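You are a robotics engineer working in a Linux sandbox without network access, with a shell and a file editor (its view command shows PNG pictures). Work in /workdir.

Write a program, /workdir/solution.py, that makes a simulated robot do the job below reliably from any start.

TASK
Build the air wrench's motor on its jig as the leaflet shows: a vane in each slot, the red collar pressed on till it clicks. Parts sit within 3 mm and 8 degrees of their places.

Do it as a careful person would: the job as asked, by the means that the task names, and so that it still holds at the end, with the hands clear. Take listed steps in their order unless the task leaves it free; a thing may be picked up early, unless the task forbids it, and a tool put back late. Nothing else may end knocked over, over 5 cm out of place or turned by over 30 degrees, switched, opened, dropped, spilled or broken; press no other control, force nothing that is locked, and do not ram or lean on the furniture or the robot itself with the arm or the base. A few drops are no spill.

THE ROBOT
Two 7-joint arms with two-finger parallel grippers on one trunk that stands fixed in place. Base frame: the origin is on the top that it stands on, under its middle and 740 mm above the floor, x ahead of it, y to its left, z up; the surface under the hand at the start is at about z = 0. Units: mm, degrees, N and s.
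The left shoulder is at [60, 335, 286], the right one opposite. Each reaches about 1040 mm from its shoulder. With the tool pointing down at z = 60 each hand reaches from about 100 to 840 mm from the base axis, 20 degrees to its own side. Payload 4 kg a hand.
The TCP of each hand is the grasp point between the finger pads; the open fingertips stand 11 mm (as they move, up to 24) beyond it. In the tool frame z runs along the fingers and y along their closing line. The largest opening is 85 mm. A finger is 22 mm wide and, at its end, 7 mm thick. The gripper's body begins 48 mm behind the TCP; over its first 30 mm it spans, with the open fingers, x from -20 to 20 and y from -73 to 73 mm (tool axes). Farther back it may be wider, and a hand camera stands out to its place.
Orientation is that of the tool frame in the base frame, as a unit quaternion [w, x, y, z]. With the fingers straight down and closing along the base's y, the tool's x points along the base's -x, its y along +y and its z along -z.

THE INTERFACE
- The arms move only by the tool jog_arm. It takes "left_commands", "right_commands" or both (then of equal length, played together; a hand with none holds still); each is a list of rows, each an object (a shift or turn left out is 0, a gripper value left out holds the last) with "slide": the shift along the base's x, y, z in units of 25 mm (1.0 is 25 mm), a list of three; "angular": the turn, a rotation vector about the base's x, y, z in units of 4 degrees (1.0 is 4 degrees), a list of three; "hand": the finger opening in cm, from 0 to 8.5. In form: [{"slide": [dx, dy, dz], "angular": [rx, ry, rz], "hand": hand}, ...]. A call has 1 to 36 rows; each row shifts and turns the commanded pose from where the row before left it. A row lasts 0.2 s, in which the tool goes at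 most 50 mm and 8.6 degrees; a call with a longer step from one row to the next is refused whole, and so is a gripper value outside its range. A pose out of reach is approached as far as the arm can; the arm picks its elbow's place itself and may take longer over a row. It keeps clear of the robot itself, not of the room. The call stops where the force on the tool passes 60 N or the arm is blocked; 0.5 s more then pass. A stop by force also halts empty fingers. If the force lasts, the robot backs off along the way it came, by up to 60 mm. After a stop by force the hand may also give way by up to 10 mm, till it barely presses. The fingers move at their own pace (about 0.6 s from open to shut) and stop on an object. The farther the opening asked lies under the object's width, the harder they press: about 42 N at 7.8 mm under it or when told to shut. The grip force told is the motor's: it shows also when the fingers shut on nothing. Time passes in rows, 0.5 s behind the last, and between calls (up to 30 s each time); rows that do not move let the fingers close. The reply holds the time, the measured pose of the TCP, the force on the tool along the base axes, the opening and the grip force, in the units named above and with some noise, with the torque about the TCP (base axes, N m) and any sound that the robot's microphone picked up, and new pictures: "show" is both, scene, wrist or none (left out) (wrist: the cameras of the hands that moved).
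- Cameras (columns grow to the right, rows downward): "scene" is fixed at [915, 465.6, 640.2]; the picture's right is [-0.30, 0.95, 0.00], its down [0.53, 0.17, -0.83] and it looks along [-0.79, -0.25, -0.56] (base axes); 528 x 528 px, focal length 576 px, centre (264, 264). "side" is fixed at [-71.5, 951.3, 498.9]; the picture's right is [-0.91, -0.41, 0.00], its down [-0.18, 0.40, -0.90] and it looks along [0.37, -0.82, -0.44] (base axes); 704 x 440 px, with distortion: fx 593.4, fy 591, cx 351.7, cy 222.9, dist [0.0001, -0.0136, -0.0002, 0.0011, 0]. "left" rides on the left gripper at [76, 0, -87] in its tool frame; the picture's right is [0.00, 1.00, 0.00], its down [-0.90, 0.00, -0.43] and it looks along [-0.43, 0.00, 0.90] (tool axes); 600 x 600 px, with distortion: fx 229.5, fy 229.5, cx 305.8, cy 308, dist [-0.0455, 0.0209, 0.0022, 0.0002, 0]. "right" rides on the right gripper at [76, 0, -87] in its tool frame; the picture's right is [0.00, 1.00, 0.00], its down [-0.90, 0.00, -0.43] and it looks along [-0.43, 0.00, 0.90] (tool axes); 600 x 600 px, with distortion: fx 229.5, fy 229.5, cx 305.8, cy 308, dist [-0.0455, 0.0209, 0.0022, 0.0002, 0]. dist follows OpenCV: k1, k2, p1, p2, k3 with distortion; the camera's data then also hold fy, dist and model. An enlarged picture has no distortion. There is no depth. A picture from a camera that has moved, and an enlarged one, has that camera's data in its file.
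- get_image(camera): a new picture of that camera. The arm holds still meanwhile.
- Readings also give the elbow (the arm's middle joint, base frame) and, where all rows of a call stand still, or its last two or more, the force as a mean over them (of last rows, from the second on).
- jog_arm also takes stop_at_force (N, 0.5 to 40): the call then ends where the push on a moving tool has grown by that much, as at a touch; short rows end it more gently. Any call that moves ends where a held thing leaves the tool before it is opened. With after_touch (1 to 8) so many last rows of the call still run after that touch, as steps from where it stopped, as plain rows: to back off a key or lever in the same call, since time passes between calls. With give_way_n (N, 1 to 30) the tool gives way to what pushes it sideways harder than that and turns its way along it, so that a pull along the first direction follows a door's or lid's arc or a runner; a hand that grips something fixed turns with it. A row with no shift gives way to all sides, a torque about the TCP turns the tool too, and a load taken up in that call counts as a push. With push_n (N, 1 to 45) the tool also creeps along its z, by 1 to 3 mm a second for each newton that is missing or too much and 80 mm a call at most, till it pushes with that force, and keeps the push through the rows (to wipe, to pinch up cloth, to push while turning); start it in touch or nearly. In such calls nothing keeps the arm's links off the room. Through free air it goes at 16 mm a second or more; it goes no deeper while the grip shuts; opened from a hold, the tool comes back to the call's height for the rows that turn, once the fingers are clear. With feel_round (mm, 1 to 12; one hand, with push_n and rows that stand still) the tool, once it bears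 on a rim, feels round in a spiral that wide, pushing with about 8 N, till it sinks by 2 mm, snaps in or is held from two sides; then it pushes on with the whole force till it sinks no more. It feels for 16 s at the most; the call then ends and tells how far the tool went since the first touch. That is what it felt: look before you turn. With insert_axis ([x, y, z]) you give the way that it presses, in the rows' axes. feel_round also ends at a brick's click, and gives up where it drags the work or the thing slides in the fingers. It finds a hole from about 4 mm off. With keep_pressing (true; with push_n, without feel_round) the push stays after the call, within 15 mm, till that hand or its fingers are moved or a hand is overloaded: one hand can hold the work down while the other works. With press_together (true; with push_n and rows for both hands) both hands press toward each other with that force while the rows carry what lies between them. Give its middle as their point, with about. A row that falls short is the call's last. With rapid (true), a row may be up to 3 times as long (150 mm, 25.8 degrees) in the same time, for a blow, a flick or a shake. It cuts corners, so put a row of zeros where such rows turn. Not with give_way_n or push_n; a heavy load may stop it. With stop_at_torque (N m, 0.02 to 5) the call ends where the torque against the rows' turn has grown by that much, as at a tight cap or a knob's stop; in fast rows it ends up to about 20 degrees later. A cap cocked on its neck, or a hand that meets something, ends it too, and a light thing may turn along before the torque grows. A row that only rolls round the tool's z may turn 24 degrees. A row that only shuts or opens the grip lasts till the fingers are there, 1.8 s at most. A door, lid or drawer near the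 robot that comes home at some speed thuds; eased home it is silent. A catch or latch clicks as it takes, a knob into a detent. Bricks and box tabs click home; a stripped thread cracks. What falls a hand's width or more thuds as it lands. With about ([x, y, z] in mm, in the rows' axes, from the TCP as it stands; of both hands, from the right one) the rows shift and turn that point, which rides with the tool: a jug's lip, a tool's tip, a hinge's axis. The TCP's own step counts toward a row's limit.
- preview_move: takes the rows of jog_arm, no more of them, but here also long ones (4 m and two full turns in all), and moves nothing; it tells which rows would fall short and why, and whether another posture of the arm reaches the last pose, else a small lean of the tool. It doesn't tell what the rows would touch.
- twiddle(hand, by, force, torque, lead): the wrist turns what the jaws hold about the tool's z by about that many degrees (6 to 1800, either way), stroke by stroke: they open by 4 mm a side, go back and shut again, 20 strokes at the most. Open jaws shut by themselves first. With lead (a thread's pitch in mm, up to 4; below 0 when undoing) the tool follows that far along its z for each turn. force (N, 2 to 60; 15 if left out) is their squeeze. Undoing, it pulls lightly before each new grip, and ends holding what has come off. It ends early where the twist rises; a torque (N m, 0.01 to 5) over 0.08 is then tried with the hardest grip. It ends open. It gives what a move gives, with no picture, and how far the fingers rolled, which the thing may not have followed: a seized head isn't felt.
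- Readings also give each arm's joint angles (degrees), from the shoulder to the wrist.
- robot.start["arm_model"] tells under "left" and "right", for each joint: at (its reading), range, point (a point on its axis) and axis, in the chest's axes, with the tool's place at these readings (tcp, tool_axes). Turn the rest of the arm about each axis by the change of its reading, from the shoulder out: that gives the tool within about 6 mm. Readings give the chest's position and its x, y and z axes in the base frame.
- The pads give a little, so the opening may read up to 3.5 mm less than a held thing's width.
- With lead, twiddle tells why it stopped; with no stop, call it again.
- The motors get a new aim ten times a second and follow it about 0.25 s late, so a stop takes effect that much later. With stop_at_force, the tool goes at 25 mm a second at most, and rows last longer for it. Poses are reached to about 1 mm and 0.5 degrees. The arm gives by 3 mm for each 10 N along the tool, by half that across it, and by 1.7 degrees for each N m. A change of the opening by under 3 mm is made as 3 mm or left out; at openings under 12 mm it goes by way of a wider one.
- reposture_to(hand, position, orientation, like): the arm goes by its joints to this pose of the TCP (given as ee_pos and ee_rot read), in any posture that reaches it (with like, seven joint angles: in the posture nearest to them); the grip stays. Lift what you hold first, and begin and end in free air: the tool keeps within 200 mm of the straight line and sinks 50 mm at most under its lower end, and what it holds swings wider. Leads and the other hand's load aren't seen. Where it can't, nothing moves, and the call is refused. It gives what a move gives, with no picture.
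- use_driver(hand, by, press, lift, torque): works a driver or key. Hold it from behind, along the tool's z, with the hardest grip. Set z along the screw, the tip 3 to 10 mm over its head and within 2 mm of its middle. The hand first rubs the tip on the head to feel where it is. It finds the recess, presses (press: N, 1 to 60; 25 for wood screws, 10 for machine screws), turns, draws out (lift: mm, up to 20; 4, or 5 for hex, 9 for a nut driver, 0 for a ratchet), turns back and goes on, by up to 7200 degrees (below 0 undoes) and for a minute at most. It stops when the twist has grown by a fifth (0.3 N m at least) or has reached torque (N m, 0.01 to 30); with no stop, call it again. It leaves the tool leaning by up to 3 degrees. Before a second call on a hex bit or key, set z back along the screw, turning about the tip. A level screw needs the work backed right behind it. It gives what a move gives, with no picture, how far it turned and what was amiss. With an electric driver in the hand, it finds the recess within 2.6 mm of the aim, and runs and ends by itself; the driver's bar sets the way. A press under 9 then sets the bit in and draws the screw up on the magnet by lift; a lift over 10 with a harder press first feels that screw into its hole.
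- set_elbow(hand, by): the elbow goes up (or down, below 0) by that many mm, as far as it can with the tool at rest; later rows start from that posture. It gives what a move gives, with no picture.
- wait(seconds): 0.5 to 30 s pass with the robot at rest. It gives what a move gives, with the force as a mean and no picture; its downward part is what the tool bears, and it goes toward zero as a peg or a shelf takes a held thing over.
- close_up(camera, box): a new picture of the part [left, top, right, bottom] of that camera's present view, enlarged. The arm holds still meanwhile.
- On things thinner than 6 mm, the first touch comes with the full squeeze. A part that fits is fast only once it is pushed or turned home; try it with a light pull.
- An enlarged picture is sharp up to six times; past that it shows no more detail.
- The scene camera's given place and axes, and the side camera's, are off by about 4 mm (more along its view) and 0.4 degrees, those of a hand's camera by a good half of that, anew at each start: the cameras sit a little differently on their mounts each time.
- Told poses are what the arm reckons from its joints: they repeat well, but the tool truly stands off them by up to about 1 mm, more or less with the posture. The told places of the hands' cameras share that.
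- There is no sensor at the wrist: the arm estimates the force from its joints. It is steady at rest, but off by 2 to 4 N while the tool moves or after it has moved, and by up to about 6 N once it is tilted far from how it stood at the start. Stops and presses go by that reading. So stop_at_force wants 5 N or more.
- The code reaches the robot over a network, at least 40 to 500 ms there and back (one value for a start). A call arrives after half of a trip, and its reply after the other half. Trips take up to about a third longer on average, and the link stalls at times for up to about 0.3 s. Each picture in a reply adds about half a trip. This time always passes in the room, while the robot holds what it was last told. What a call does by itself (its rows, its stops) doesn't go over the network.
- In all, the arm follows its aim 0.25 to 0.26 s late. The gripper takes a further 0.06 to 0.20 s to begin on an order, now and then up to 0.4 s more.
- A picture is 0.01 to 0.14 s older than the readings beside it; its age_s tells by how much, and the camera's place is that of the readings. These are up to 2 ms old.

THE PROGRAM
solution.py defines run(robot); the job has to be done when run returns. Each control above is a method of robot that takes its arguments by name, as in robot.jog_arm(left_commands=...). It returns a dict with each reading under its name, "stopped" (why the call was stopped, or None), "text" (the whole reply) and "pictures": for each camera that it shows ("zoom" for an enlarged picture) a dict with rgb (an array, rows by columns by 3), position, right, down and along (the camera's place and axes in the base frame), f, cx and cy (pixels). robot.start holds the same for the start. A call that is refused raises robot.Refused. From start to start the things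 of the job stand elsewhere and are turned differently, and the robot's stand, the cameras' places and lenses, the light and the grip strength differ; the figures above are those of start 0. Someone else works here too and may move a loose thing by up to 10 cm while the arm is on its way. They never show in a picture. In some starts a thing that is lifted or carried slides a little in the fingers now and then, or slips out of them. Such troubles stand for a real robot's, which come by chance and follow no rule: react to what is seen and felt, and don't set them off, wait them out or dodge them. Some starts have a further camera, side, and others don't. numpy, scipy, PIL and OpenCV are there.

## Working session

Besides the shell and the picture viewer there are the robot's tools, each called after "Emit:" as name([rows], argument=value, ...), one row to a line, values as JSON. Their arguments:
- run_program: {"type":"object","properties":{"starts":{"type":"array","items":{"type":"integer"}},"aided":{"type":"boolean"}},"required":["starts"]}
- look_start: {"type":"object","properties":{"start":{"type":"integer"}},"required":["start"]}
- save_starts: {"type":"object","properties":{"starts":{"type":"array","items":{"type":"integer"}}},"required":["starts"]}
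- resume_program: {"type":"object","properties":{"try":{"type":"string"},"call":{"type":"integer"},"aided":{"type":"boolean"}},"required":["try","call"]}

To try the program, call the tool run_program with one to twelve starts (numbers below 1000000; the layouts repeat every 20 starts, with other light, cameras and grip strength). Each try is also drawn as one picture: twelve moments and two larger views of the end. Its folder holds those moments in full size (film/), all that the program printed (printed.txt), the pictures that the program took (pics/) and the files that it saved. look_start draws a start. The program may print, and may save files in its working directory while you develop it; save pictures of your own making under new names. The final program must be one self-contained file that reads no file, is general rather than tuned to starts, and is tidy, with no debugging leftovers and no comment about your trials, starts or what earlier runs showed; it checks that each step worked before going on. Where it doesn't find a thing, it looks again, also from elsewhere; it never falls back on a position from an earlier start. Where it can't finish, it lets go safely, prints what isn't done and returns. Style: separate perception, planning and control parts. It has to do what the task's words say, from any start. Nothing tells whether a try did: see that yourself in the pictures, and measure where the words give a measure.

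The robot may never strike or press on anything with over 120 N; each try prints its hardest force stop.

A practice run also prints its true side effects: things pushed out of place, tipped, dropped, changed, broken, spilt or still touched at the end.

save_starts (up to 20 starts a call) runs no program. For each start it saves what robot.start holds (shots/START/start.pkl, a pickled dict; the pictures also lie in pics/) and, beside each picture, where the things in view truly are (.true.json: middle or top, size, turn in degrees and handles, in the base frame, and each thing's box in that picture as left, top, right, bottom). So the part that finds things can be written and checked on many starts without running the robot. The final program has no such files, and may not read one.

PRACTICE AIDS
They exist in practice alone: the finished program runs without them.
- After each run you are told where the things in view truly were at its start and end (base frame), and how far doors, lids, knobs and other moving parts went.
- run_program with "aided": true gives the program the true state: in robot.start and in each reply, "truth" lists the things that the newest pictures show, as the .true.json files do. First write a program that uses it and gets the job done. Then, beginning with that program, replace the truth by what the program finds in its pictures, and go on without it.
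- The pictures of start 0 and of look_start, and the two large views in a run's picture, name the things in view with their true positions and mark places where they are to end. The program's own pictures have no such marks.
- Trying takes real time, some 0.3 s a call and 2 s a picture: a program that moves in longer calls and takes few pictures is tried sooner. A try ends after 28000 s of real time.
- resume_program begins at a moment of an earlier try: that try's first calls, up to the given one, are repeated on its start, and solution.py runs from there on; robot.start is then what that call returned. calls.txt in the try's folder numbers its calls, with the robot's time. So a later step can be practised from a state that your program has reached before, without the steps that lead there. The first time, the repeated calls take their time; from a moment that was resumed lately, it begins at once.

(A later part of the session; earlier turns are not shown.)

```bash
cd /workdir && cat src/41_scout.py src/42_job.py
```

```text
# ======================================================================================
# Control: looking
# ======================================================================================

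class Unfinished(Exception):
    """The job can't be taken any further."""


class Scout:
    """Takes the hands' cameras to where they see what the job needs to know."""

    def __init__(self, crew):
        self.crew, self.bench = crew, crew.bench
        self.last_seen = None    # where the part that went missing last was

    def survey(self):
        """Finds the jig and the leaflet, calibrates both cameras on the jig, and finds all the parts."""
        self._get_bearings()
        for side, sense in (("left", 1), ("right", -1)):
            self._calibrate(self.crew.use(side))
            for y in (110, 330):
                self._scan_from(origin(self.bench.jig @ shift(y=sense * y)), 290, (90, 270))
        self.search(origin(self.bench.jig))

    def search(self, around):
        """Looks for all that is missing, first near the given place and then all over the bench."""
        grid = [origin(self.bench.jig @ shift(x, y)) for x in (-130, 110) for y in range(-400, 401, 160)]
        for place in [around] + sorted(grid, key=lambda place: length((place - around)[:2])):
            self._scan_from(place, 210, range(0, 360, 30))
        if self._missing():
            raise Unfinished("can't find the " + ", ".join(getattr(thing, "name", thing) for thing in self._missing()))

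    def _missing(self):
        things = [name for name in ("rack", "stand") if name not in self.bench.fixtures]
        return things + [part.kind for part in self.bench.parts
                         if part.pose is None and (part.kind not in (DOWEL, VANE) or part.pocket is not None)]

    def _look(self, arm):
        """A wide picture, without the tall things that hide the bench."""
        view = arm.camera.wide()
        view.hide([outline for shape in self.crew.obstacles(arm) for outline in shape.outlines
                   if outline[:, 2].max() > TRAVEL_HEIGHT])
        return view

    def _recognise(self, arm, hunch):
        middle, radius = hunch.shape.ball
        return recognise(arm.camera.close(middle, 2 * radius + 35), hunch, [arm.shape().at(arm.pose)])

    def _get_bearings(self):
        """Finds the jig and the leaflet. Till then the hands stay high and only draw back."""
        arms, fixtures = list(self.crew.arms.values()), self.bench.fixtures
        views, starts = [arm.camera.latest for arm in arms], [arm.pose for arm in arms]
        for x, aside in ((310, 0), (250, 120), (250, -120)):
            for arm, start in zip(arms, starts):
                arm.follow(straight(arm.aim, pointing_down([x, start[1, 3] + aside, 320], heading(start)), 35))
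                views.append(self._look(arm))
            middle = np.mean([origin(start) for start in starts], axis=0)
            for hunch in hunches(Map(views, (x, middle[1]), (330, 500), 3.0), "jig", self.bench.robot):
                if "jig" not in fixtures:
                    pose = self._recognise(min(arms, key=lambda arm: apart(arm.pose, hunch.pose)), hunch)
                    fixtures.update({} if pose is None else {"jig": pose})
            if "jig" in fixtures:
                plan = Map(views, origin(self.bench.jig @ shift(x=100)), (420, 560), 4.0, unseen=0.5)
                score, pose = plan.find(PATTERNS["leaflet"], heading(self.bench.jig) + np.arange(-20, 21, 2))[0]
                note("leaflet", score, origin(pose @ shift(x=96.5)), heading(pose))
                if score > 0.1:
                    fixtures["leaflet"] = pose
                    return
        raise Unfinished("can't find the jig and the leaflet")

    def _calibrate(self, arm):
        views, jigs = [], []
        centre = origin(self.bench.jig)
        azimuth = bearing_of(centre - arm.reach.shoulder)
        for roll in (60, 140, 220, 300)[::1 if arm.roll < 180 else -1]:
            tool = pointing_down([*centre[:2], 150], azimuth + roll) @ shift(x=-25)
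            if not self._go(arm, tool):
                continue
            if not views:
                arm.camera.wide()
            view = arm.camera.close(centre + [0, 0, 20], 150)
            jig, fit = measure(view, "jig", self.bench.jig, 10, SMALL_TURNS, freedom=LOOSE)
            note("cal", origin(jig), heading(jig), fit)
            if fit > GOOD_FIT:
                views.append(view)
                jigs.append(jig)
        if len(views) < 2:
            raise Unfinished(f"can't calibrate the {arm.side} camera")
        arm.camera.correction, self.bench.fixtures["jig"] = calibrate(views, jigs)
        note("CAL", arm.side, origin(arm.camera.correction), rotation_vector(arm.camera.correction), origin(self.bench.jig))

    def _go(self, arm, tool):
        """Travels to a pose that can be done without. Tells whether it got there."""
        try:
            if arm.reach.strain(tool) < np.inf:
                self.crew.travel(arm, tool)
                return True
        except Setback as setback:
            print(setback)
        return False

    def _scan_from(self, place, height, yaws):
        """If anything is missing, looks for it from above this place."""
        if not self._missing():
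            return
        found = viewpoints(place, height, self.crew.reaches, self.bench.things(), heading(self.bench.jig) + np.array(yaws))
        for _, side, tool in sorted(found, key=lambda each: each[0] + 3 * (each[1] != self.crew.busy))[:3]:
            if self._go(self.crew.use(side), tool):
                self._scan(self.crew.arms[side])
                return

    def _scan(self, arm):
        view = self._look(arm)
        plan = Map([view], origin(view.pose), np.full(2, 0.8 * view.pose[2, 3]))
        found = [hunch for thing in set(self._missing())
                 for hunch in hunches(plan, thing, self.bench.things(), heading(self.bench.jig))]
        note("hunches", [(getattr(h.thing, "name", h.thing)[:5] + "_" * h.lying, round(h.score, 2), *origin(h.pose)[:2].round().tolist()) for h in sorted(found, key=lambda hunch: -hunch.score) if h.score > 0.02])
        for hunch in sorted(found, key=lambda hunch: -hunch.score):
            if hunch.score > 0.06 and hunch.thing in self._missing() and hunch.shape.gaps(self.bench.things()).min() > -6:
                pose = self._recognise(arm, hunch)
                if pose is not None:
                    self.bench.enter(hunch.thing, pose)

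    def confirm(self, arm, part):
        """From just above a loose part, measures where exactly it is."""
        kind, screens = part.kind, [arm.shape().at(arm.pose)]
        if part.lying:
            middle, radius = part_shape(kind).at(part.pose).ball
            view = arm.camera.close(middle, 2 * radius + 20)
            pose, fit = measure_lying(view, kind, part.pose @ inverse(kind.lying), 5)
            colours = likeness(view, lying_pattern(kind), pose @ inverse(kind.lying))
        else:
            view = arm.camera.close(origin(part.pose @ shift(z=kind.height)), 2 * max(kind.bulk)[0] + 30)
            pose, fit = measure(view, kind, part.pose, 6, SMALL_TURNS if kind.period else (0,), screens)
            colours = likeness(view, PATTERNS[kind][:1], pose)
        note("confirm", origin(pose), heading(pose), "was", origin(part.pose), heading(part.pose), "fit", fit, "colours", colours)
        if fit < GOOD_FIT or colours < 0.02:
            self.last_seen, part.pose = origin(part.pose), None
            raise Setback("it isn't where it was")
        part.pose = pose

    def check_hold(self, arm):
        """Measures how the part sits in the fingers now, and gives its pose."""
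        kind = arm.load.kind
        middle, radius = part_shape(kind).at(arm.pose @ arm.held).ball
        view = arm.camera.close(middle, min(2 * radius + 25, 100))
        held, fit = measure_held(view, kind, arm.pose, arm.held, arm.opening, self.bench.motor())
        note("hold", origin(held), "moved", origin(held) - origin(arm.held), rotation_vector(held @ inverse(arm.held)), "fit", fit, "at", origin(arm.pose @ held), tilt_of(arm.pose @ held))
        if fit < GOOD_FIT:
            raise Setback("can't see how it sits in the fingers")
        arm.held = held
        return arm.pose @ held

    def sight(self, arm):
        """Measures what the part in the fingers has to meet."""
        marks = {}
        for mark in MARKS[arm.load.kind]:
            part = None if mark == "jig" else self.bench.part(ROTOR if mark == "shaft" else mark)
            expected = self.bench.jig if part is None else self.bench.seat(part)
            edges = moved(expected, outline_of(mark).points)
            view = arm.camera.close(edges.mean(axis=0), np.ptp(edges, axis=0).max() + 28)
            turns = any_turns(ROTOR) if mark is ROTOR else SMALL_TURNS
            marks[mark], fit = measure(view, mark, expected, 6 if mark is DOWEL else 3, turns,
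                                       [arm.shape().at(arm.pose), *self.bench.motor(without=part)])
            note("mark", getattr(mark, "name", mark), origin(inverse(expected) @ marks[mark]), heading(inverse(expected) @ marks[mark]), "fit", fit)
            if fit < GOOD_FIT:
                raise Setback(f"can't see the {getattr(mark, 'name', mark)}")
        return marks

    def check_seat(self, arm, part, seat):
        """From above the motor, gives the pose of a part that was let go into it."""
        edges = moved(seat, outline_of(part.kind).points)
        view = arm.camera.close(edges.mean(axis=0), np.ptp(edges, axis=0).max() + 28)
        screens = [arm.shape().at(arm.pose), *self.bench.motor(without=part)] + [part_shape(ROTOR).at(seat)] * (part.kind is ROTOR)
        pose, fit = measure_built(view, part.kind, seat, screens)
        note("seat", origin(inverse(seat) @ pose), rotation_vector(inverse(seat) @ pose), "fit", fit)
        return pose if fit > GOOD_FIT else None


# ======================================================================================
# Control: the job
# ======================================================================================

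class Job:
    TRIES = 9
    NUDGES = ((0, 0), (0, 0), (0.7, 0), (-0.7, 0), (0, 0.7), (0, -0.7))    # in the tool's x and y, after each miss
    PAST_GATE = 4.5
    # The parts that have to be pressed home: the opening of the fingers that do it, and the most force.
    PRESSES = {DOWEL: (0, 50), BEARING: (15, 50), COLLAR: (15, 52)}

    def __init__(self, robot):
        self.crew = Crew(robot)
        self.bench, self.scout = self.crew.bench, Scout(self.crew)
        self.shunned, self.misses = [], {}    # what went wrong with the present part

    def do(self):
        self.scout.survey()
        for part in self.bench.parts:
            self.build_in(part)

    def build_in(self, part):
        self.shunned, self.misses = [], {}
        for _ in range(self.TRIES):
            note("==", part.kind.name, part.angle, checkpoint(self))
            try:
                arm = self.crew.holder() or self.take(part)
                goal = self.goal_for(arm, seat_goals(self.bench, part))
                if goal is None:
                    self.put_down(arm)
                    continue
                self.insert(arm, goal)
                return
            except Setback as setback:
                print(f"{part.kind.name}: {setback}")
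                note("SETBACK", setback)
                self.take_stock(part)
        raise Unfinished(f"the {part.kind.name} won't go in")

    def take_stock(self, part):
        """After a setback: notes if the part has left the fingers."""
        arm = self.crew.holder()
        if arm is not None and not arm.grips():
            self.scout.last_seen, part.pose, arm.load = origin(arm.pose), None, None

    def take(self, part):
        """Picks the part up, if possible so that it can go straight into the motor. Gives the arm that has it."""
        if part.pose is None:
            self.scout.search(self.scout.last_seen)
        plan = self.plan_for(part)
        arm, width = self.crew.use(plan.side), grip_width(part.kind, part.lying)
        planned = part.pose
        self.shunned.append(plan)
        self.crew.travel(arm, hover_over(part, planned @ plan.grasp), width + APPROACH_GAP)
        self.shunned.pop()
        self.scout.confirm(arm, part)
        tool = part.pose @ plan.grasp
        arm.glide(raised(hover_over(part, tool), 6 - HOVER))
        arm.feel_along(straight(arm.aim, raised(tool, 3), 4) + straight(raised(tool, 3), tool, 1))
        if arm.pose[2, 3] > tool[2, 3] + 1.5:
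            self.shunned.append(plan)
            raise Setback("the fingers met something on their way down")
        arm.grip(0)
        if abs(arm.opening - width + 1) > 2.5:
            arm.grip(width + APPROACH_GAP)
            raise Setback("the fingers didn't close on it")
        arm.load, arm.held, arm.load_width = part, inverse(plan.grasp), width
        arm.held[[0, 2], 3] = (inverse(arm.pose) @ part.pose)[[0, 2], 3]
        arm.rise(part_shape(part.kind).at(part.pose).points[:, 2].min() + 20)
        return arm

    def plan_for(self, part):
        def allowed(plan):
            return not any(plan.side == other.side and angle_between(plan.grasp, other.grasp) < 25 for other in self.shunned)

        crew = self.crew
        for goals in ([] if part.lying else [seat_goals]) + [lambda *given: resting_goals(*given, crew.reaches)]:
            plan = next(filter(allowed, transfers(self.bench, part, goals(self.bench, part), crew.reaches, crew.busy)), None)
            if plan is not None:
                note("plan", plan.side, round(plan.cost, 1), "lean", round(180 - tilt_of(plan.grasp)), "goal", origin(plan.goal))
                return plan
        raise Unfinished(f"there is no way to take the {part.kind.name}")

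    def goal_for(self, arm, goals):
        """The best of the goals for the part as it sits in the fingers, or None."""
        arm.load.pose = arm.pose @ arm.held
        plans = transfers(self.bench, arm.load, goals, {arm.side: arm.reach}, arm.side, (arm.held, arm.load_width))
        return plans[0].goal if plans else None

    def put_down(self, arm):
        """Stands the part on the bench or in its pocket, to be taken anew."""
        part = arm.load
        self.scout.check_hold(arm)
        goal = self.goal_for(arm, resting_goals(self.bench, part, self.crew.reaches))
        if goal is None:
            raise Unfinished(f"there is no place to put the {part.kind.name} down")
        self.crew.travel(arm, raised(goal, 25) @ inverse(arm.held))
        self.scout.check_hold(arm)
        tool = goal @ inverse(arm.held)
        arm.glide(raised(tool, 18))
        arm.feel_along(straight(arm.aim, raised(tool, 3), 2) + straight(raised(tool, 3), raised(tool, -1), 1))
        if arm.pose[2, 3] > tool[2, 3] + 3:
            raise Setback("it met something as it was put down")
        self.let_go(arm, goal)
        self.shunned = []

    def let_go(self, arm, pose):
        arm.load.pose, arm.load = pose, None
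        arm.grip(arm.load_width + RELEASE_GAP)
        arm.rise(TRAVEL_HEIGHT)

    def insert(self, arm, goal):
        """Takes the part in the fingers to its seat in the motor."""
        part, kind = arm.load, arm.load.kind
        self.crew.travel(arm, lookout(self.bench, arm.reach, kind, goal, arm.held))
        self.scout.check_hold(arm)
        goal = self.goal_for(arm, seat_goals(self.bench, part))
        if goal is None:
            raise Setback("it has slid too far in the fingers")
        way = gates(self.bench, part, goal, self.scout.sight(arm))
        arm.clicked = False
        arm.glide(raised(way[0], (arm.aim @ arm.held)[2, 3] - way[0][2, 3]) @ inverse(arm.held), 20)
        for number, gate in enumerate(way):
            self.pass_gate(arm, number, gate, goal[2, 3])
        last = raised(way[-1], goal[2, 3] - way[-1][2, 3])
        self.lower(arm, last, 14 if kind in self.PRESSES else Arm.TOUCH)
        left_at = arm.pose @ arm.held
        note("lowered", origin(left_at), origin(last))
        if left_at[2, 3] > goal[2, 3] + 2 and kind not in self.PRESSES:
            self.draw_out(arm)
            raise Setback("it sticks on its way down")
        seat = raised(last, kind.seat - last[2, 3])
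        self.let_go(arm, seat)
        if kind in self.PRESSES:
            self.press_home(arm, part, left_at)
        else:
            self.scout.check_seat(arm, part, seat)
        part.built = True

    def lower(self, arm, pose, force=Arm.TOUCH):
        """Takes the part in the fingers down to this pose, unless it touches."""
        tool = pose @ inverse(arm.held)
        if arm.aim[2, 3] > tool[2, 3] + 0.3:
            sideways = length((origin(tool) - origin(arm.aim))[:2])
            near = blend(tool, arm.aim, min(1.0, 3.0 / apart(tool, arm.aim)))
            return arm.feel_along(straight(arm.aim, near, 1.5 if sideways > 1.5 else 3) + straight(near, tool, 0.8), force)
        return True

    def pass_gate(self, arm, number, gate, lowest):
        """Takes the part through one narrow place, and makes sure that it is through."""
        misses = self.misses.get(number, 0)
        nudge = self.NUDGES[misses % len(self.NUDGES)]
        gate = shift(*(nudge[0] * direction(heading(arm.aim) + 180) + nudge[1] * direction(heading(arm.aim) + 90))) @ gate
        if number == 0:
            arm.glide(raised(gate, 2.5) @ inverse(arm.held))
        else:
            self.lower(arm, raised(gate, 2))
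        depth = min(self.PAST_GATE, gate[2, 3] - lowest)
        self.lower(arm, raised(gate, -depth))
        # A wide part that is held up at one side swings in the fingers before anything is felt.
        pose = self.scout.check_hold(arm) if arm.load.kind.period == 360 else arm.pose @ arm.held
        if depth > 3 and pose[2, 3] + PIN_OFFSET * np.sin(np.radians(tilt_of(pose))) * (arm.load.kind.period == 360) > gate[2, 3] - 2:
            self.misses[number] = misses + 1
            self.draw_out(arm)
            raise Setback("it didn't go in")

    def draw_out(self, arm):
        """Sets the part upright and lifts it off the motor."""
        pose = arm.aim @ arm.held
        level = upright(origin(pose) + [0, 0, 3], heading(pose))
        arm.follow(straight(arm.aim, level @ inverse(arm.held), 1))
        arm.rise(TRAVEL_HEIGHT - 6)

    def press_home(self, arm, part, left_at):
        """Presses a part down to its seat with the fingertips."""
        kind = part.kind
        opening, force = self.PRESSES[kind]
        top = origin(left_at @ shift(z=kind.height))
        tool = pressing_pose(self.bench, kind, top, opening, arm.reach, arm.aim)
        self.crew.travel(arm, raised(tool, ROTOR.top + 8 - top[2]), opening)
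        arm.glide(raised(tool, max(4, ROTOR.top + 3 - top[2] if opening else 0)))
        home = tool[2, 3] - top[2] + kind.top
        arm.feel_along(straight(arm.aim, raised(tool, home - 3 - tool[2, 3]), 1.2))
        note("touch", arm.pose[2, 3] - home)
        reached = arm.press(force, home - 3) - home
        note("pressed", reached, arm.clicked)
        arm.rise(TRAVEL_HEIGHT)
        self.scout.check_seat(arm, part, part.pose)

    def clear(self):
        """Takes the hands away, after putting down what they still hold."""
        if self.crew.holder() is not None:
            self.put_down(self.crew.holder())
        for arm in self.crew.arms.values():
            if not arm.parked:
                self.crew.park(arm)


def run(robot):
    job = Job(robot)
    for step in (job.do, job.clear):
        try:
            step()
        except (Unfinished, Setback, robot.Refused) as reason:
            print(f"Stopped: {reason}.")
    left = [part.kind.name for part in job.bench.parts if not part.built]
    print("Not built in: " + ", ".join(left) + "." if left else "The motor is built.")
```

```bash
cd /workdir && cat src/20_view.py src/22_edges.py
```

```text
# ======================================================================================
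# Perception: pictures
# ======================================================================================

class View:
    """One picture, with its camera's pose and lens."""

    def __init__(self, picture, correction, mat=None):
        self.rgb = np.asarray(picture["rgb"])
        self.open = np.ones(self.rgb.shape[:2], np.float32)    # 0 where the hand hides the room
        left, _, right = np.linalg.svd(np.column_stack([picture[k] for k in ("right", "down", "along")]))
        self.told = shift(*picture["position"])
        self.told[:3, :3] = left @ right
        self.pose = self.told @ correction
        self.focal = np.array([picture["f"], picture.get("fy", picture["f"])])
        self.centre = np.array([picture["cx"], picture["cy"]])
        self.lens = picture.get("dist")
        self.mat = self._mat_colour() if mat is None else mat

    def _mat_colour(self):
        """The colour of the bench's teal mat, against which all others are judged."""
        pixels = self.rgb[::3, ::3].reshape(-1, 3).astype(float)
        teal = (pixels[:, 1] > 1.15 * pixels[:, 0]) & (pixels[:, 1] > 60) & (pixels[:, 2] < 1.25 * pixels[:, 1])
        if teal.sum() < 50:
            return np.array([125.0, 175.0, 175.0])
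        pixels = pixels[teal]
        return np.median(pixels[pixels[:, 1] >= np.percentile(pixels[:, 1], 30)], axis=0)

    def project(self, points, pose=None):
        pose = self.pose if pose is None else pose
        local = (np.asarray(points, float) - pose[:3, 3]) @ pose[:3, :3]
        flat = local[..., :2] / np.maximum(local[..., 2:], 1e-3)
        if self.lens is not None:
            k1, k2, p1, p2, k3 = self.lens
            x, y = np.clip(flat[..., 0], -3, 3), np.clip(flat[..., 1], -3, 3)
            r2 = x * x + y * y
            scale = 1 + r2 * (k1 + r2 * (k2 + r2 * k3))
            flat = np.stack([x * scale + 2 * p1 * x * y + p2 * (r2 + 2 * x * x),
                             y * scale + 2 * p2 * x * y + p1 * (r2 + 2 * y * y)], axis=-1)
        return flat * self.focal + self.centre

    def shows(self, pixels, margin=2):
        rows, columns = self.rgb.shape[:2]
        return np.all((pixels > margin) & (pixels < [columns - margin, rows - margin]), axis=-1)

    def hide(self, solids):
        """Marks as hidden what lies behind these convex solids, each given by points."""
        for points in solids:
            points = points[(points - origin(self.pose)) @ self.pose[:3, 2] > 10]
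            if len(points) > 2:
                corners = np.clip(self.project(points), -3000, 3000).astype(np.int32)
                cv2.fillConvexPoly(self.open, cv2.convexHull(corners), 0.0)

    def pixels_per_mm(self, point):
        return self.focal[0] / max(1.0, (np.asarray(point) - origin(self.pose)) @ self.pose[:3, 2])

    @staticmethod
    def sample(image, pixels):
        """The image's values at pixel positions of any shape."""
        flat = np.clip(pixels.reshape(-1, 2) - 0.5, -9, 9000).astype(np.float32)
        padded = np.resize(flat, (len(flat) // 512 + 1, 512, 2))
        values = cv2.remap(image, padded, None, cv2.INTER_LINEAR, borderMode=cv2.BORDER_REPLICATE)
        return values.reshape(-1, *image.shape[2:])[:len(flat)].reshape(*pixels.shape[:-1], *image.shape[2:])

    @cached_property
    def tones(self):
        """The picture for finding edges: smoothed, with its dark range stretched."""
        return cv2.GaussianBlur(np.sqrt(self.rgb / self.mat).astype(np.float32), (0, 0), 0.8)

    @cached_property
    def colours(self):
        """For each named colour, how much each pixel looks like it (0 to 1)."""
        ratio = np.log(cv2.GaussianBlur(self.rgb.astype(np.float32), (0, 0), 0.6) / self.mat + 0.03)
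        light = ratio[..., 1]
        red, blue = ratio[..., 0] - light, ratio[..., 2] - light

        def ramp(value, zero, one):
            return np.clip((value - zero) / (one - zero), 0, 1).astype(np.float32)

        grey = ramp(red, 0.09, 0.17) * ramp(red, 0.55, 0.42) * ramp(abs(blue - 0.03), 0.2, 0.12)
        return {
            "mat": ramp(abs(red), 0.15, 0.08) * ramp(abs(blue), 0.09, 0.04) * ramp(light, -1.0, -0.6),
            "grey": grey,
            "bright": grey * ramp(light, -0.15, 0.1),
            "slate": grey * ramp(light, -0.05, -0.2) * ramp(blue, 0.01, 0.04),
            "dark": ramp(light, -0.3, -0.5) * ramp(red, 0.55, 0.42) * np.maximum(grey, ramp(light, -0.7, -1.0)),
            "paper": ramp(red, 0.12, 0.2) * ramp(red, 0.55, 0.45) * ramp(blue, 0.0, -0.025) * ramp(blue, -0.25, -0.15)
                     * ramp(light, -0.6, -0.3),
            "orange": ramp(red, 0.3, 0.5) * ramp(blue, -0.15, -0.35),
            "yellow": ramp(red, 0.25, 0.35) * ramp(red, 0.75, 0.6) * ramp(blue, -0.2, -0.5),
            "red": ramp(red, 0.55, 0.85) * ramp(blue, -0.28, -0.14),
            "blue": ramp(blue, 0.13, 0.3),
        }


# ======================================================================================
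# Perception: exact poses, from edges in enlarged pictures
# ======================================================================================

class Outline:
    """Points on the edges of a thing, with the edges' directions, in the thing's frame."""

    def __init__(self, points, tangents):
        self.points, self.tangents = np.asarray(points, float), np.asarray(tangents, float)

    def __add__(self, other):
        return Outline(np.vstack([self.points, other.points]), np.vstack([self.tangents, other.tangents]))

    def at(self, pose):
        return Outline(moved(pose, self.points), self.tangents @ pose[:3, :3].T)

    def around(self, angles):
        return joined([self.at(turn(z=angle)) for angle in angles])

    def seen(self, view, pose, screens):
        """The part of the outline that none of the shapes hides from the camera."""
        points = moved(pose, self.points)
        rays = origin(view.pose) - points
        rays /= np.linalg.norm(rays, axis=1, keepdims=True)
        probes = points[:, None] + np.r_[1:12:1.5, 12:100:3][:, None] * rays[:, None]
        hidden = (joined(screens).distances(probes.reshape(-1, 3)) < -0.3).reshape(len(points), -1).any(axis=1)
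        return self if hidden.mean() > 0.8 else Outline(self.points[~hidden], self.tangents[~hidden])

    def in_picture(self, view, pose):
        """Pixel positions and unit normals."""
        pixels = view.project(moved(pose, self.points))
        along = view.project(moved(pose, self.points + 0.05 * self.tangents)) - pixels
        along /= np.linalg.norm(along, axis=1, keepdims=True) + 1e-12
        return pixels, np.stack([along[:, 1], -along[:, 0]], axis=1)

    def scale(self, view, pose):
        return view.pixels_per_mm(moved(pose, self.points.mean(axis=0)))


def circle(radius, z, x=0.0, y=0.0, count=60, span=(0, 360)):
    angles = np.radians(span[0] + (np.arange(count) + 0.5) * (span[1] - span[0]) / count)
    cos, sin, zero = np.cos(angles), np.sin(angles), np.zeros(count)
    return Outline(np.stack([x + radius * cos, y + radius * sin, zero + z], axis=1), np.stack([-sin, cos, zero], axis=1))


def line(start, end, count=8):
    start, end = np.array(start, float), np.array(end, float)
    steps = (np.arange(count)[:, None] + 0.5) / count
    return Outline(start + steps * (end - start), np.tile((end - start) / length(end - start), (count, 1)))


def rectangle(half_x, half_y, z, inset=0.5, counts=(10, 4)):
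    return (line((inset - half_x, -half_y, z), (half_x - inset, -half_y, z), counts[0])
            + line((half_x, inset - half_y, z), (half_x, half_y - inset, z), counts[1])).around((0, 180))


def bolts(x, y, z, radius):
    return (circle(radius, z, x, y, 12) + circle(radius, z, -x, y, 12)).around((0, 180))


def rotor_sectors():
    return (line((8, 2.2, ROTOR_SHOULDER), (15, 2.2, ROTOR_SHOULDER), 7)
            + line((8, -2.2, ROTOR_SHOULDER), (15, -2.2, ROTOR_SHOULDER), 7)).around(range(0, 360, 60))


# For each thing: the edges that tell where it is, and those that tell how it is turned.
RINGS = {
    "jig": circle(30.8, JIG_RIM) + circle(35.9, JIG_RIM),
    "rack": rectangle(21.5, 99.5, 5, 3, (8, 24)) + rectangle(12, 89.5, RACK_TOP, 4, (4, 16)) + bolts(16.5, 95, 7.5, 2.5),
    "stand": rectangle(27.5, 61.5, 5, 3, (10, 20)) + rectangle(18, 50, STAND_TOP, 5, (6, 14)) + bolts(22.5, 57, 7.5, 2.7),
    "shaft": circle(4.8, ROTOR.height, count=40),
    DOWEL: circle(1.55, 92, count=24),
    BRONZE: circle(28.45, 12, count=90) + circle(6.7, 15, count=30),
    ROTOR: circle(4.8, 80, count=30) + circle(15.95, ROTOR_SHOULDER, count=8, span=(11, 49)).around(range(0, 360, 60)),
    CYLINDER: circle(28.8, 47, count=90),
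    VANE: rectangle(5, 1.5, 43),
    ALLOY: circle(28.7, 12, count=90) + circle(14.8, 12, count=40),
    BEARING: circle(11.1, 8) + circle(8.1, 8) + circle(13.2, 8),
    COLLAR: circle(10.9, 8.5) + circle(7.0, 9),
}
KEYS = {
    "jig": circle(3.1, JIG_FLOOR, PIN_OFFSET, count=20) + circle(4.75, JIG_FLOOR, PIN_OFFSET, count=24) + bolts(35, 45, 13.1, 4),
    "stand": circle(7, STAND_TOP, y=30, count=24),
    BRONZE: circle(3.3, 12, PIN_OFFSET, count=24) + circle(19.8, 15, -3.7, count=30),
    ROTOR: rotor_sectors(),
    CYLINDER: circle(3.0, 47, PIN_OFFSET, count=24) + circle(21.0, 47, -3.2, count=30),
    ALLOY: circle(3.3, 12, PIN_OFFSET, count=24),
}


def outline_of(thing):
    return RINGS[thing] + KEYS[thing] if thing in KEYS else RINGS[thing]


def silhouette(view, kind, pose):
    """The lower edges and the flanks of a part, as this camera sees them."""
    eye = moved(inverse(pose), origin(view.pose))
    if kind is VANE:
        x = 5 * np.sign(eye[0])
        return line((x, -1.2, 0), (x, 1.2, 0), 8) + joined([line((x, y, 1), (x, y, 42), 12) for y in (-1.5, 1.5)])
    edges = []
    for radius, bottom, top in kind.bulk if kind is ROTOR else kind.bulk[:1]:
        facing, half = bearing_of(eye), np.degrees(np.arccos(min(1.0, radius / length(eye[:2]))))
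        edges.append(circle(radius, bottom + kind.chamfer, count=30 if radius > 8 else 14,
                            span=(facing - 0.9 * half, facing + 0.9 * half)))
        for side in (facing - half, facing + half) if top - bottom > 20 else ():
            edges.append(line(radius * direction(side) + [0, 0, bottom + 2], radius * direction(side) + [0, 0, top - 2],
                              6 if kind is DOWEL else 14))
    return joined(edges)


def edge_offsets(view, pixels, normals, window):
    """How far along each normal the clearest edge lies (pixels), and how clear it is (0 to 1)."""
    steps = np.arange(-np.ceil(window) - 1, np.ceil(window) + 1.1, 0.5)
    sideways = np.stack([-normals[:, 1], normals[:, 0]], axis=1)
    spots = pixels[:, None] + steps[:, None] * normals[:, None]
    profile = sum(View.sample(view.tones, spots + k * sideways[:, None]) for k in (-2, -1, 0, 1, 2)) / 5
    slope = np.linalg.norm(np.gradient(profile, 0.5, axis=1), axis=-1)
    peaks = (slope[:, 1:-1] >= slope[:, :-2]) & (slope[:, 1:-1] > slope[:, 2:])
    best = 1 + np.argmax(peaks * slope[:, 1:-1] * np.exp(-0.7 * (steps[1:-1] / window) ** 2), axis=1)
    rows = np.arange(len(best))
    before, peak, after = slope[rows, best - 1], slope[rows, best], slope[rows, best + 1]
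    offsets = steps[best] + np.clip(0.25 * (before - after) / (before - 2 * peak + after - 1e-9), -0.5, 0.5)
    return offsets, np.clip((peak - 0.006) / 0.02, 0, 1) * view.shows(pixels) * peaks.any(axis=1)


def edge_field(view, sigma):
    """At each pixel, how much edge there is nearby and which way it runs, as three products."""
    gx, gy = (cv2.Sobel(view.tones, cv2.CV_32F, *order) / 8 for order in ((1, 0), (0, 1)))
    strength = np.sqrt((gx * gx + gy * gy).sum(-1))
    gain = (np.clip((strength - 0.005) / 0.04, 0, 1) / (strength + 1e-6) ** 2)[..., None]
    products = gain * np.stack([(gx * gx).sum(-1), 2 * (gx * gy).sum(-1), (gy * gy).sum(-1)], axis=-1)
    return cv2.GaussianBlur(products.astype(np.float32), (0, 0), sigma) * max(1.0, sigma / 1.5)


def search_edges(view, outline, pose, reach, turns=(0,), step=0.5):
    """The pose within reach of the given one, in its own plane, where the outline fits best."""
    xs, ys = (np.arange(-each, each + 1e-6, step) if each else np.zeros(1) for each in np.broadcast_to(reach, 2))
    shifts = np.array([(x, y, 0) for x in xs for y in ys]) @ pose[:3, :3].T
    edges = edge_field(view, max(1.0, 0.6 * step * outline.scale(view, pose)))
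    best_score, best = -1.0, pose
    for angle in turns:
        turned = pose @ turn(z=angle)
        nx, ny = outline.in_picture(view, turned)[1].T
        pixels = view.project(moved(turned, outline.points)[None] + shifts[:, None])
        crosswise = np.stack([2 * nx * nx - 1, 2 * nx * ny, 2 * ny * ny - 1], axis=1)
        scores = (np.clip((View.sample(edges, pixels) * crosswise).sum(-1), 0, 1) * view.shows(pixels)).mean(axis=1)
        if scores.max() > best_score:
            best_score, best = scores.max(), shift(*shifts[scores.argmax()]) @ turned
    return best


FLAT = (5, 5, 0, 0, 0, 10)    # how freely a fit may shift (mm) and turn (degrees) a thing
ROUND = (5, 5, 0, 0, 0, 0)
LOOSE = (5, 5, 3, 0.4, 0.4, 5)    # for a camera that isn't calibrated yet


def fit_edges(view, outline, pose, freedom=FLAT, windows=(1.0, 0.6, 0.4, 0.4)):
    """Fits the outline to the picture. Gives the pose and the share of the outline that is on edges."""
    freedom = np.array(freedom, float)
    free, scale, motion = freedom > 0, outline.scale(view, pose), np.zeros(6)

    def posed(values):
        motion[free] = values
        return pose @ screw(motion)

    values = np.zeros(free.sum())
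    for window in windows:
        pixels, normals = outline.in_picture(view, posed(values))
        offsets, weights = edge_offsets(view, pixels, normals, max(2.0, window * scale))
        edges = pixels + offsets[:, None] * normals

        def errors(trial):
            misses = ((view.project(moved(posed(trial), outline.points)) - edges) * normals).sum(1) / scale
            return np.concatenate([weights * misses / 0.12, trial / freedom[free]])

        values = least_squares(errors, values, loss="soft_l1", max_nfev=12).x
    return posed(values), support(view, outline, posed(values))


def support(view, outline, pose, tolerance=0.35):
    """The share of the outline that lies on edges of the picture."""
    scale = outline.scale(view, pose)
    offsets, weights = edge_offsets(view, *outline.in_picture(view, pose), max(2.0, tolerance * scale))
    return float(np.mean(np.minimum(1, 2 * weights) * (abs(offsets) < max(1.0, tolerance * scale))))


def measure(view, thing, guess, reach, turns, screens=(), freedom=FLAT):
    """Finds the exact pose of a level thing near the guess. Gives the pose and how well it fits (0 to 1).

    The thing may be turned by any of the turns; screens are shapes that may hide some of it.
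    """
    def seen(outline, pose):
        own = [part_shape(thing).at(pose)] if thing is ROTOR else []
        return outline.seen(view, pose, [*screens, *own]) if screens or own else outline

    rings, step = seen(RINGS[thing], guess), 0.25 if thing is VANE else max(0.5, reach / 14)
    if thing in ("rack", "stand", VANE):
        pose = search_edges(view, rings, guess, reach, [each for each in turns if abs(each) < 90], step)
        pose, _ = fit_edges(view, rings, pose, FLAT, (max(step, 0.6), 0.6, 0.4))
    else:
        pose, _ = fit_edges(view, rings, search_edges(view, rings, guess, reach, (0,), step), ROUND)
    if thing not in KEYS:
        return pose, support(view, rings, pose)
    pose = search_edges(view, KEYS[thing], pose, 0, turns)
    rings, key = seen(RINGS[thing], pose), seen(KEYS[thing], pose)
    pose, _ = fit_edges(view, rings + key, pose, freedom, (1.5, 1.0, 0.6, 0.4, 0.4) if freedom is LOOSE else (1.0, 0.6, 0.4, 0.4))
    return pose, min(support(view, rings, pose), support(view, key, pose))


SMALL_TURNS = np.arange(-6, 7, 1.5)


def any_turns(kind):
    return SMALL_TURNS if kind is VANE else np.arange(0, kind.period or 1, 1.5)


def measure_held(view, kind, tool, held, opening, screens=()):
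    """A part's pose in the tool frame, which may have slid from held, and how well it fits.

    Between the flat pads a part can only shift along them and swing about the closing line.
    """
    pads = tool @ shift(z=tip_reach(opening) - 10) @ turn(x=90)
    screens = [hand_shape(round(opening)).at(tool), *screens]
    best = None
    for reach, turns in ((0, (0,)), ((4, 10), np.arange(-15, 16, 1.5))):
        pose = tool @ held
        for finely in (False, True):
            outline = (outline_of(kind) + silhouette(view, kind, pose)).seen(view, pose, screens + [part_shape(kind).at(pose)])
            outline, frame = outline.at(inverse(pads) @ pose), pads
            if not finely and reach:
                frame = search_edges(view, outline, pads, reach, turns, 0.7)
            frame, _ = fit_edges(view, outline, frame, (1, 3, 0.5, 0.3, 3 if kind in KEYS else 0.01, 4))
            pose, fit = frame @ inverse(pads) @ pose, support(view, outline, frame, 0.25)
        if best is None or fit > best[1] + 0.1:
            best = inverse(tool) @ pose, fit
        if best[1] > 0.85:
            break
    return best


def measure_lying(view, kind, guess, reach):
    """Like measure, for a part that lies on its side; the guess is a level pose under its thickest length."""
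    found = []
    for flip in (0, 180) if kind is ROTOR else (0,):
        frame = guess @ turn(z=flip)
        for finely in (False, True):
            pose = frame @ kind.lying
            if kind is VANE:
                outline = rectangle(kind.height / 2, 5, kind.width, 1, (16, 6))
            else:
                tops = joined([circle(radius, top - kind.chamfer, count=24) for radius, _, top in kind.bulk])
                outline = (silhouette(view, kind, pose) + tops).seen(view, pose, [part_shape(kind).at(pose)]).at(kind.lying)
            if not finely:
                frame = search_edges(view, outline, frame, reach, np.arange(-12, 13, 1.5), max(0.5, reach / 12))
            frame, fit = fit_edges(view, outline, frame)
        found.append((frame @ kind.lying, fit))
    return max(found, key=lambda each: each[1])


def measure_built(view, kind, seat, screens):
    """The pose of a part that should be at its seat but may stand proud or tilted, and how well it fits."""
    outline = outline_of(kind).seen(view, seat, screens)
    found = []
    for lift in (0, 3, 6, 10):
        pose = search_edges(view, outline, seat @ shift(z=lift), 1.5)
        found.append(fit_edges(view, outline, pose, (1, 1, 3, 2, 2, 3 if kind in KEYS else 0)))
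    return max(found, key=lambda each: each[1] - 0.005 * each[0][2, 3])


def calibrate(views, jigs):
    """The correction to a hand camera's told pose, and the jig's pose, from several views of the jig.

    jigs holds the jig's pose as each view on its own shows it.
    """
    outline = outline_of("jig")
    edges = []
    for view, pose in zip(views, jigs):
        pixels, normals = outline.in_picture(view, pose)
        offsets, weights = edge_offsets(view, pixels, normals, 2.5)
        edges.append((pixels + offsets[:, None] * normals, normals, weights))
    start = upright([*np.mean([origin(jig) for jig in jigs], axis=0)[:2], 0], heading(jigs[0]))

    def unpack(values):
        return screw(values[:6]), start @ screw([values[6], values[7], 0, 0, 0, values[8]])

    def errors(values):
        correction, jig = unpack(values)
        points, strays = moved(jig, outline.points), values[9:].reshape(-1, 6)
        terms = [values[:3] / 3.0, values[3:6] / 0.3, (strays / [0.3, 0.3, 0.3, 0.04, 0.04, 0.04]).ravel()]
        for view, (pixels, normals, weights), stray in zip(views, edges, strays):
            misses = ((view.project(points, view.told @ correction @ screw(stray)) - pixels) * normals).sum(1)
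            terms.append(np.sign(misses) * np.sqrt(2 * np.hypot(1, weights * misses / 0.7) - 2) * 0.5)
        return np.concatenate(terms)

    return unpack(least_squares(errors, np.zeros(9 + 6 * len(views)), max_nfev=25).x)
```

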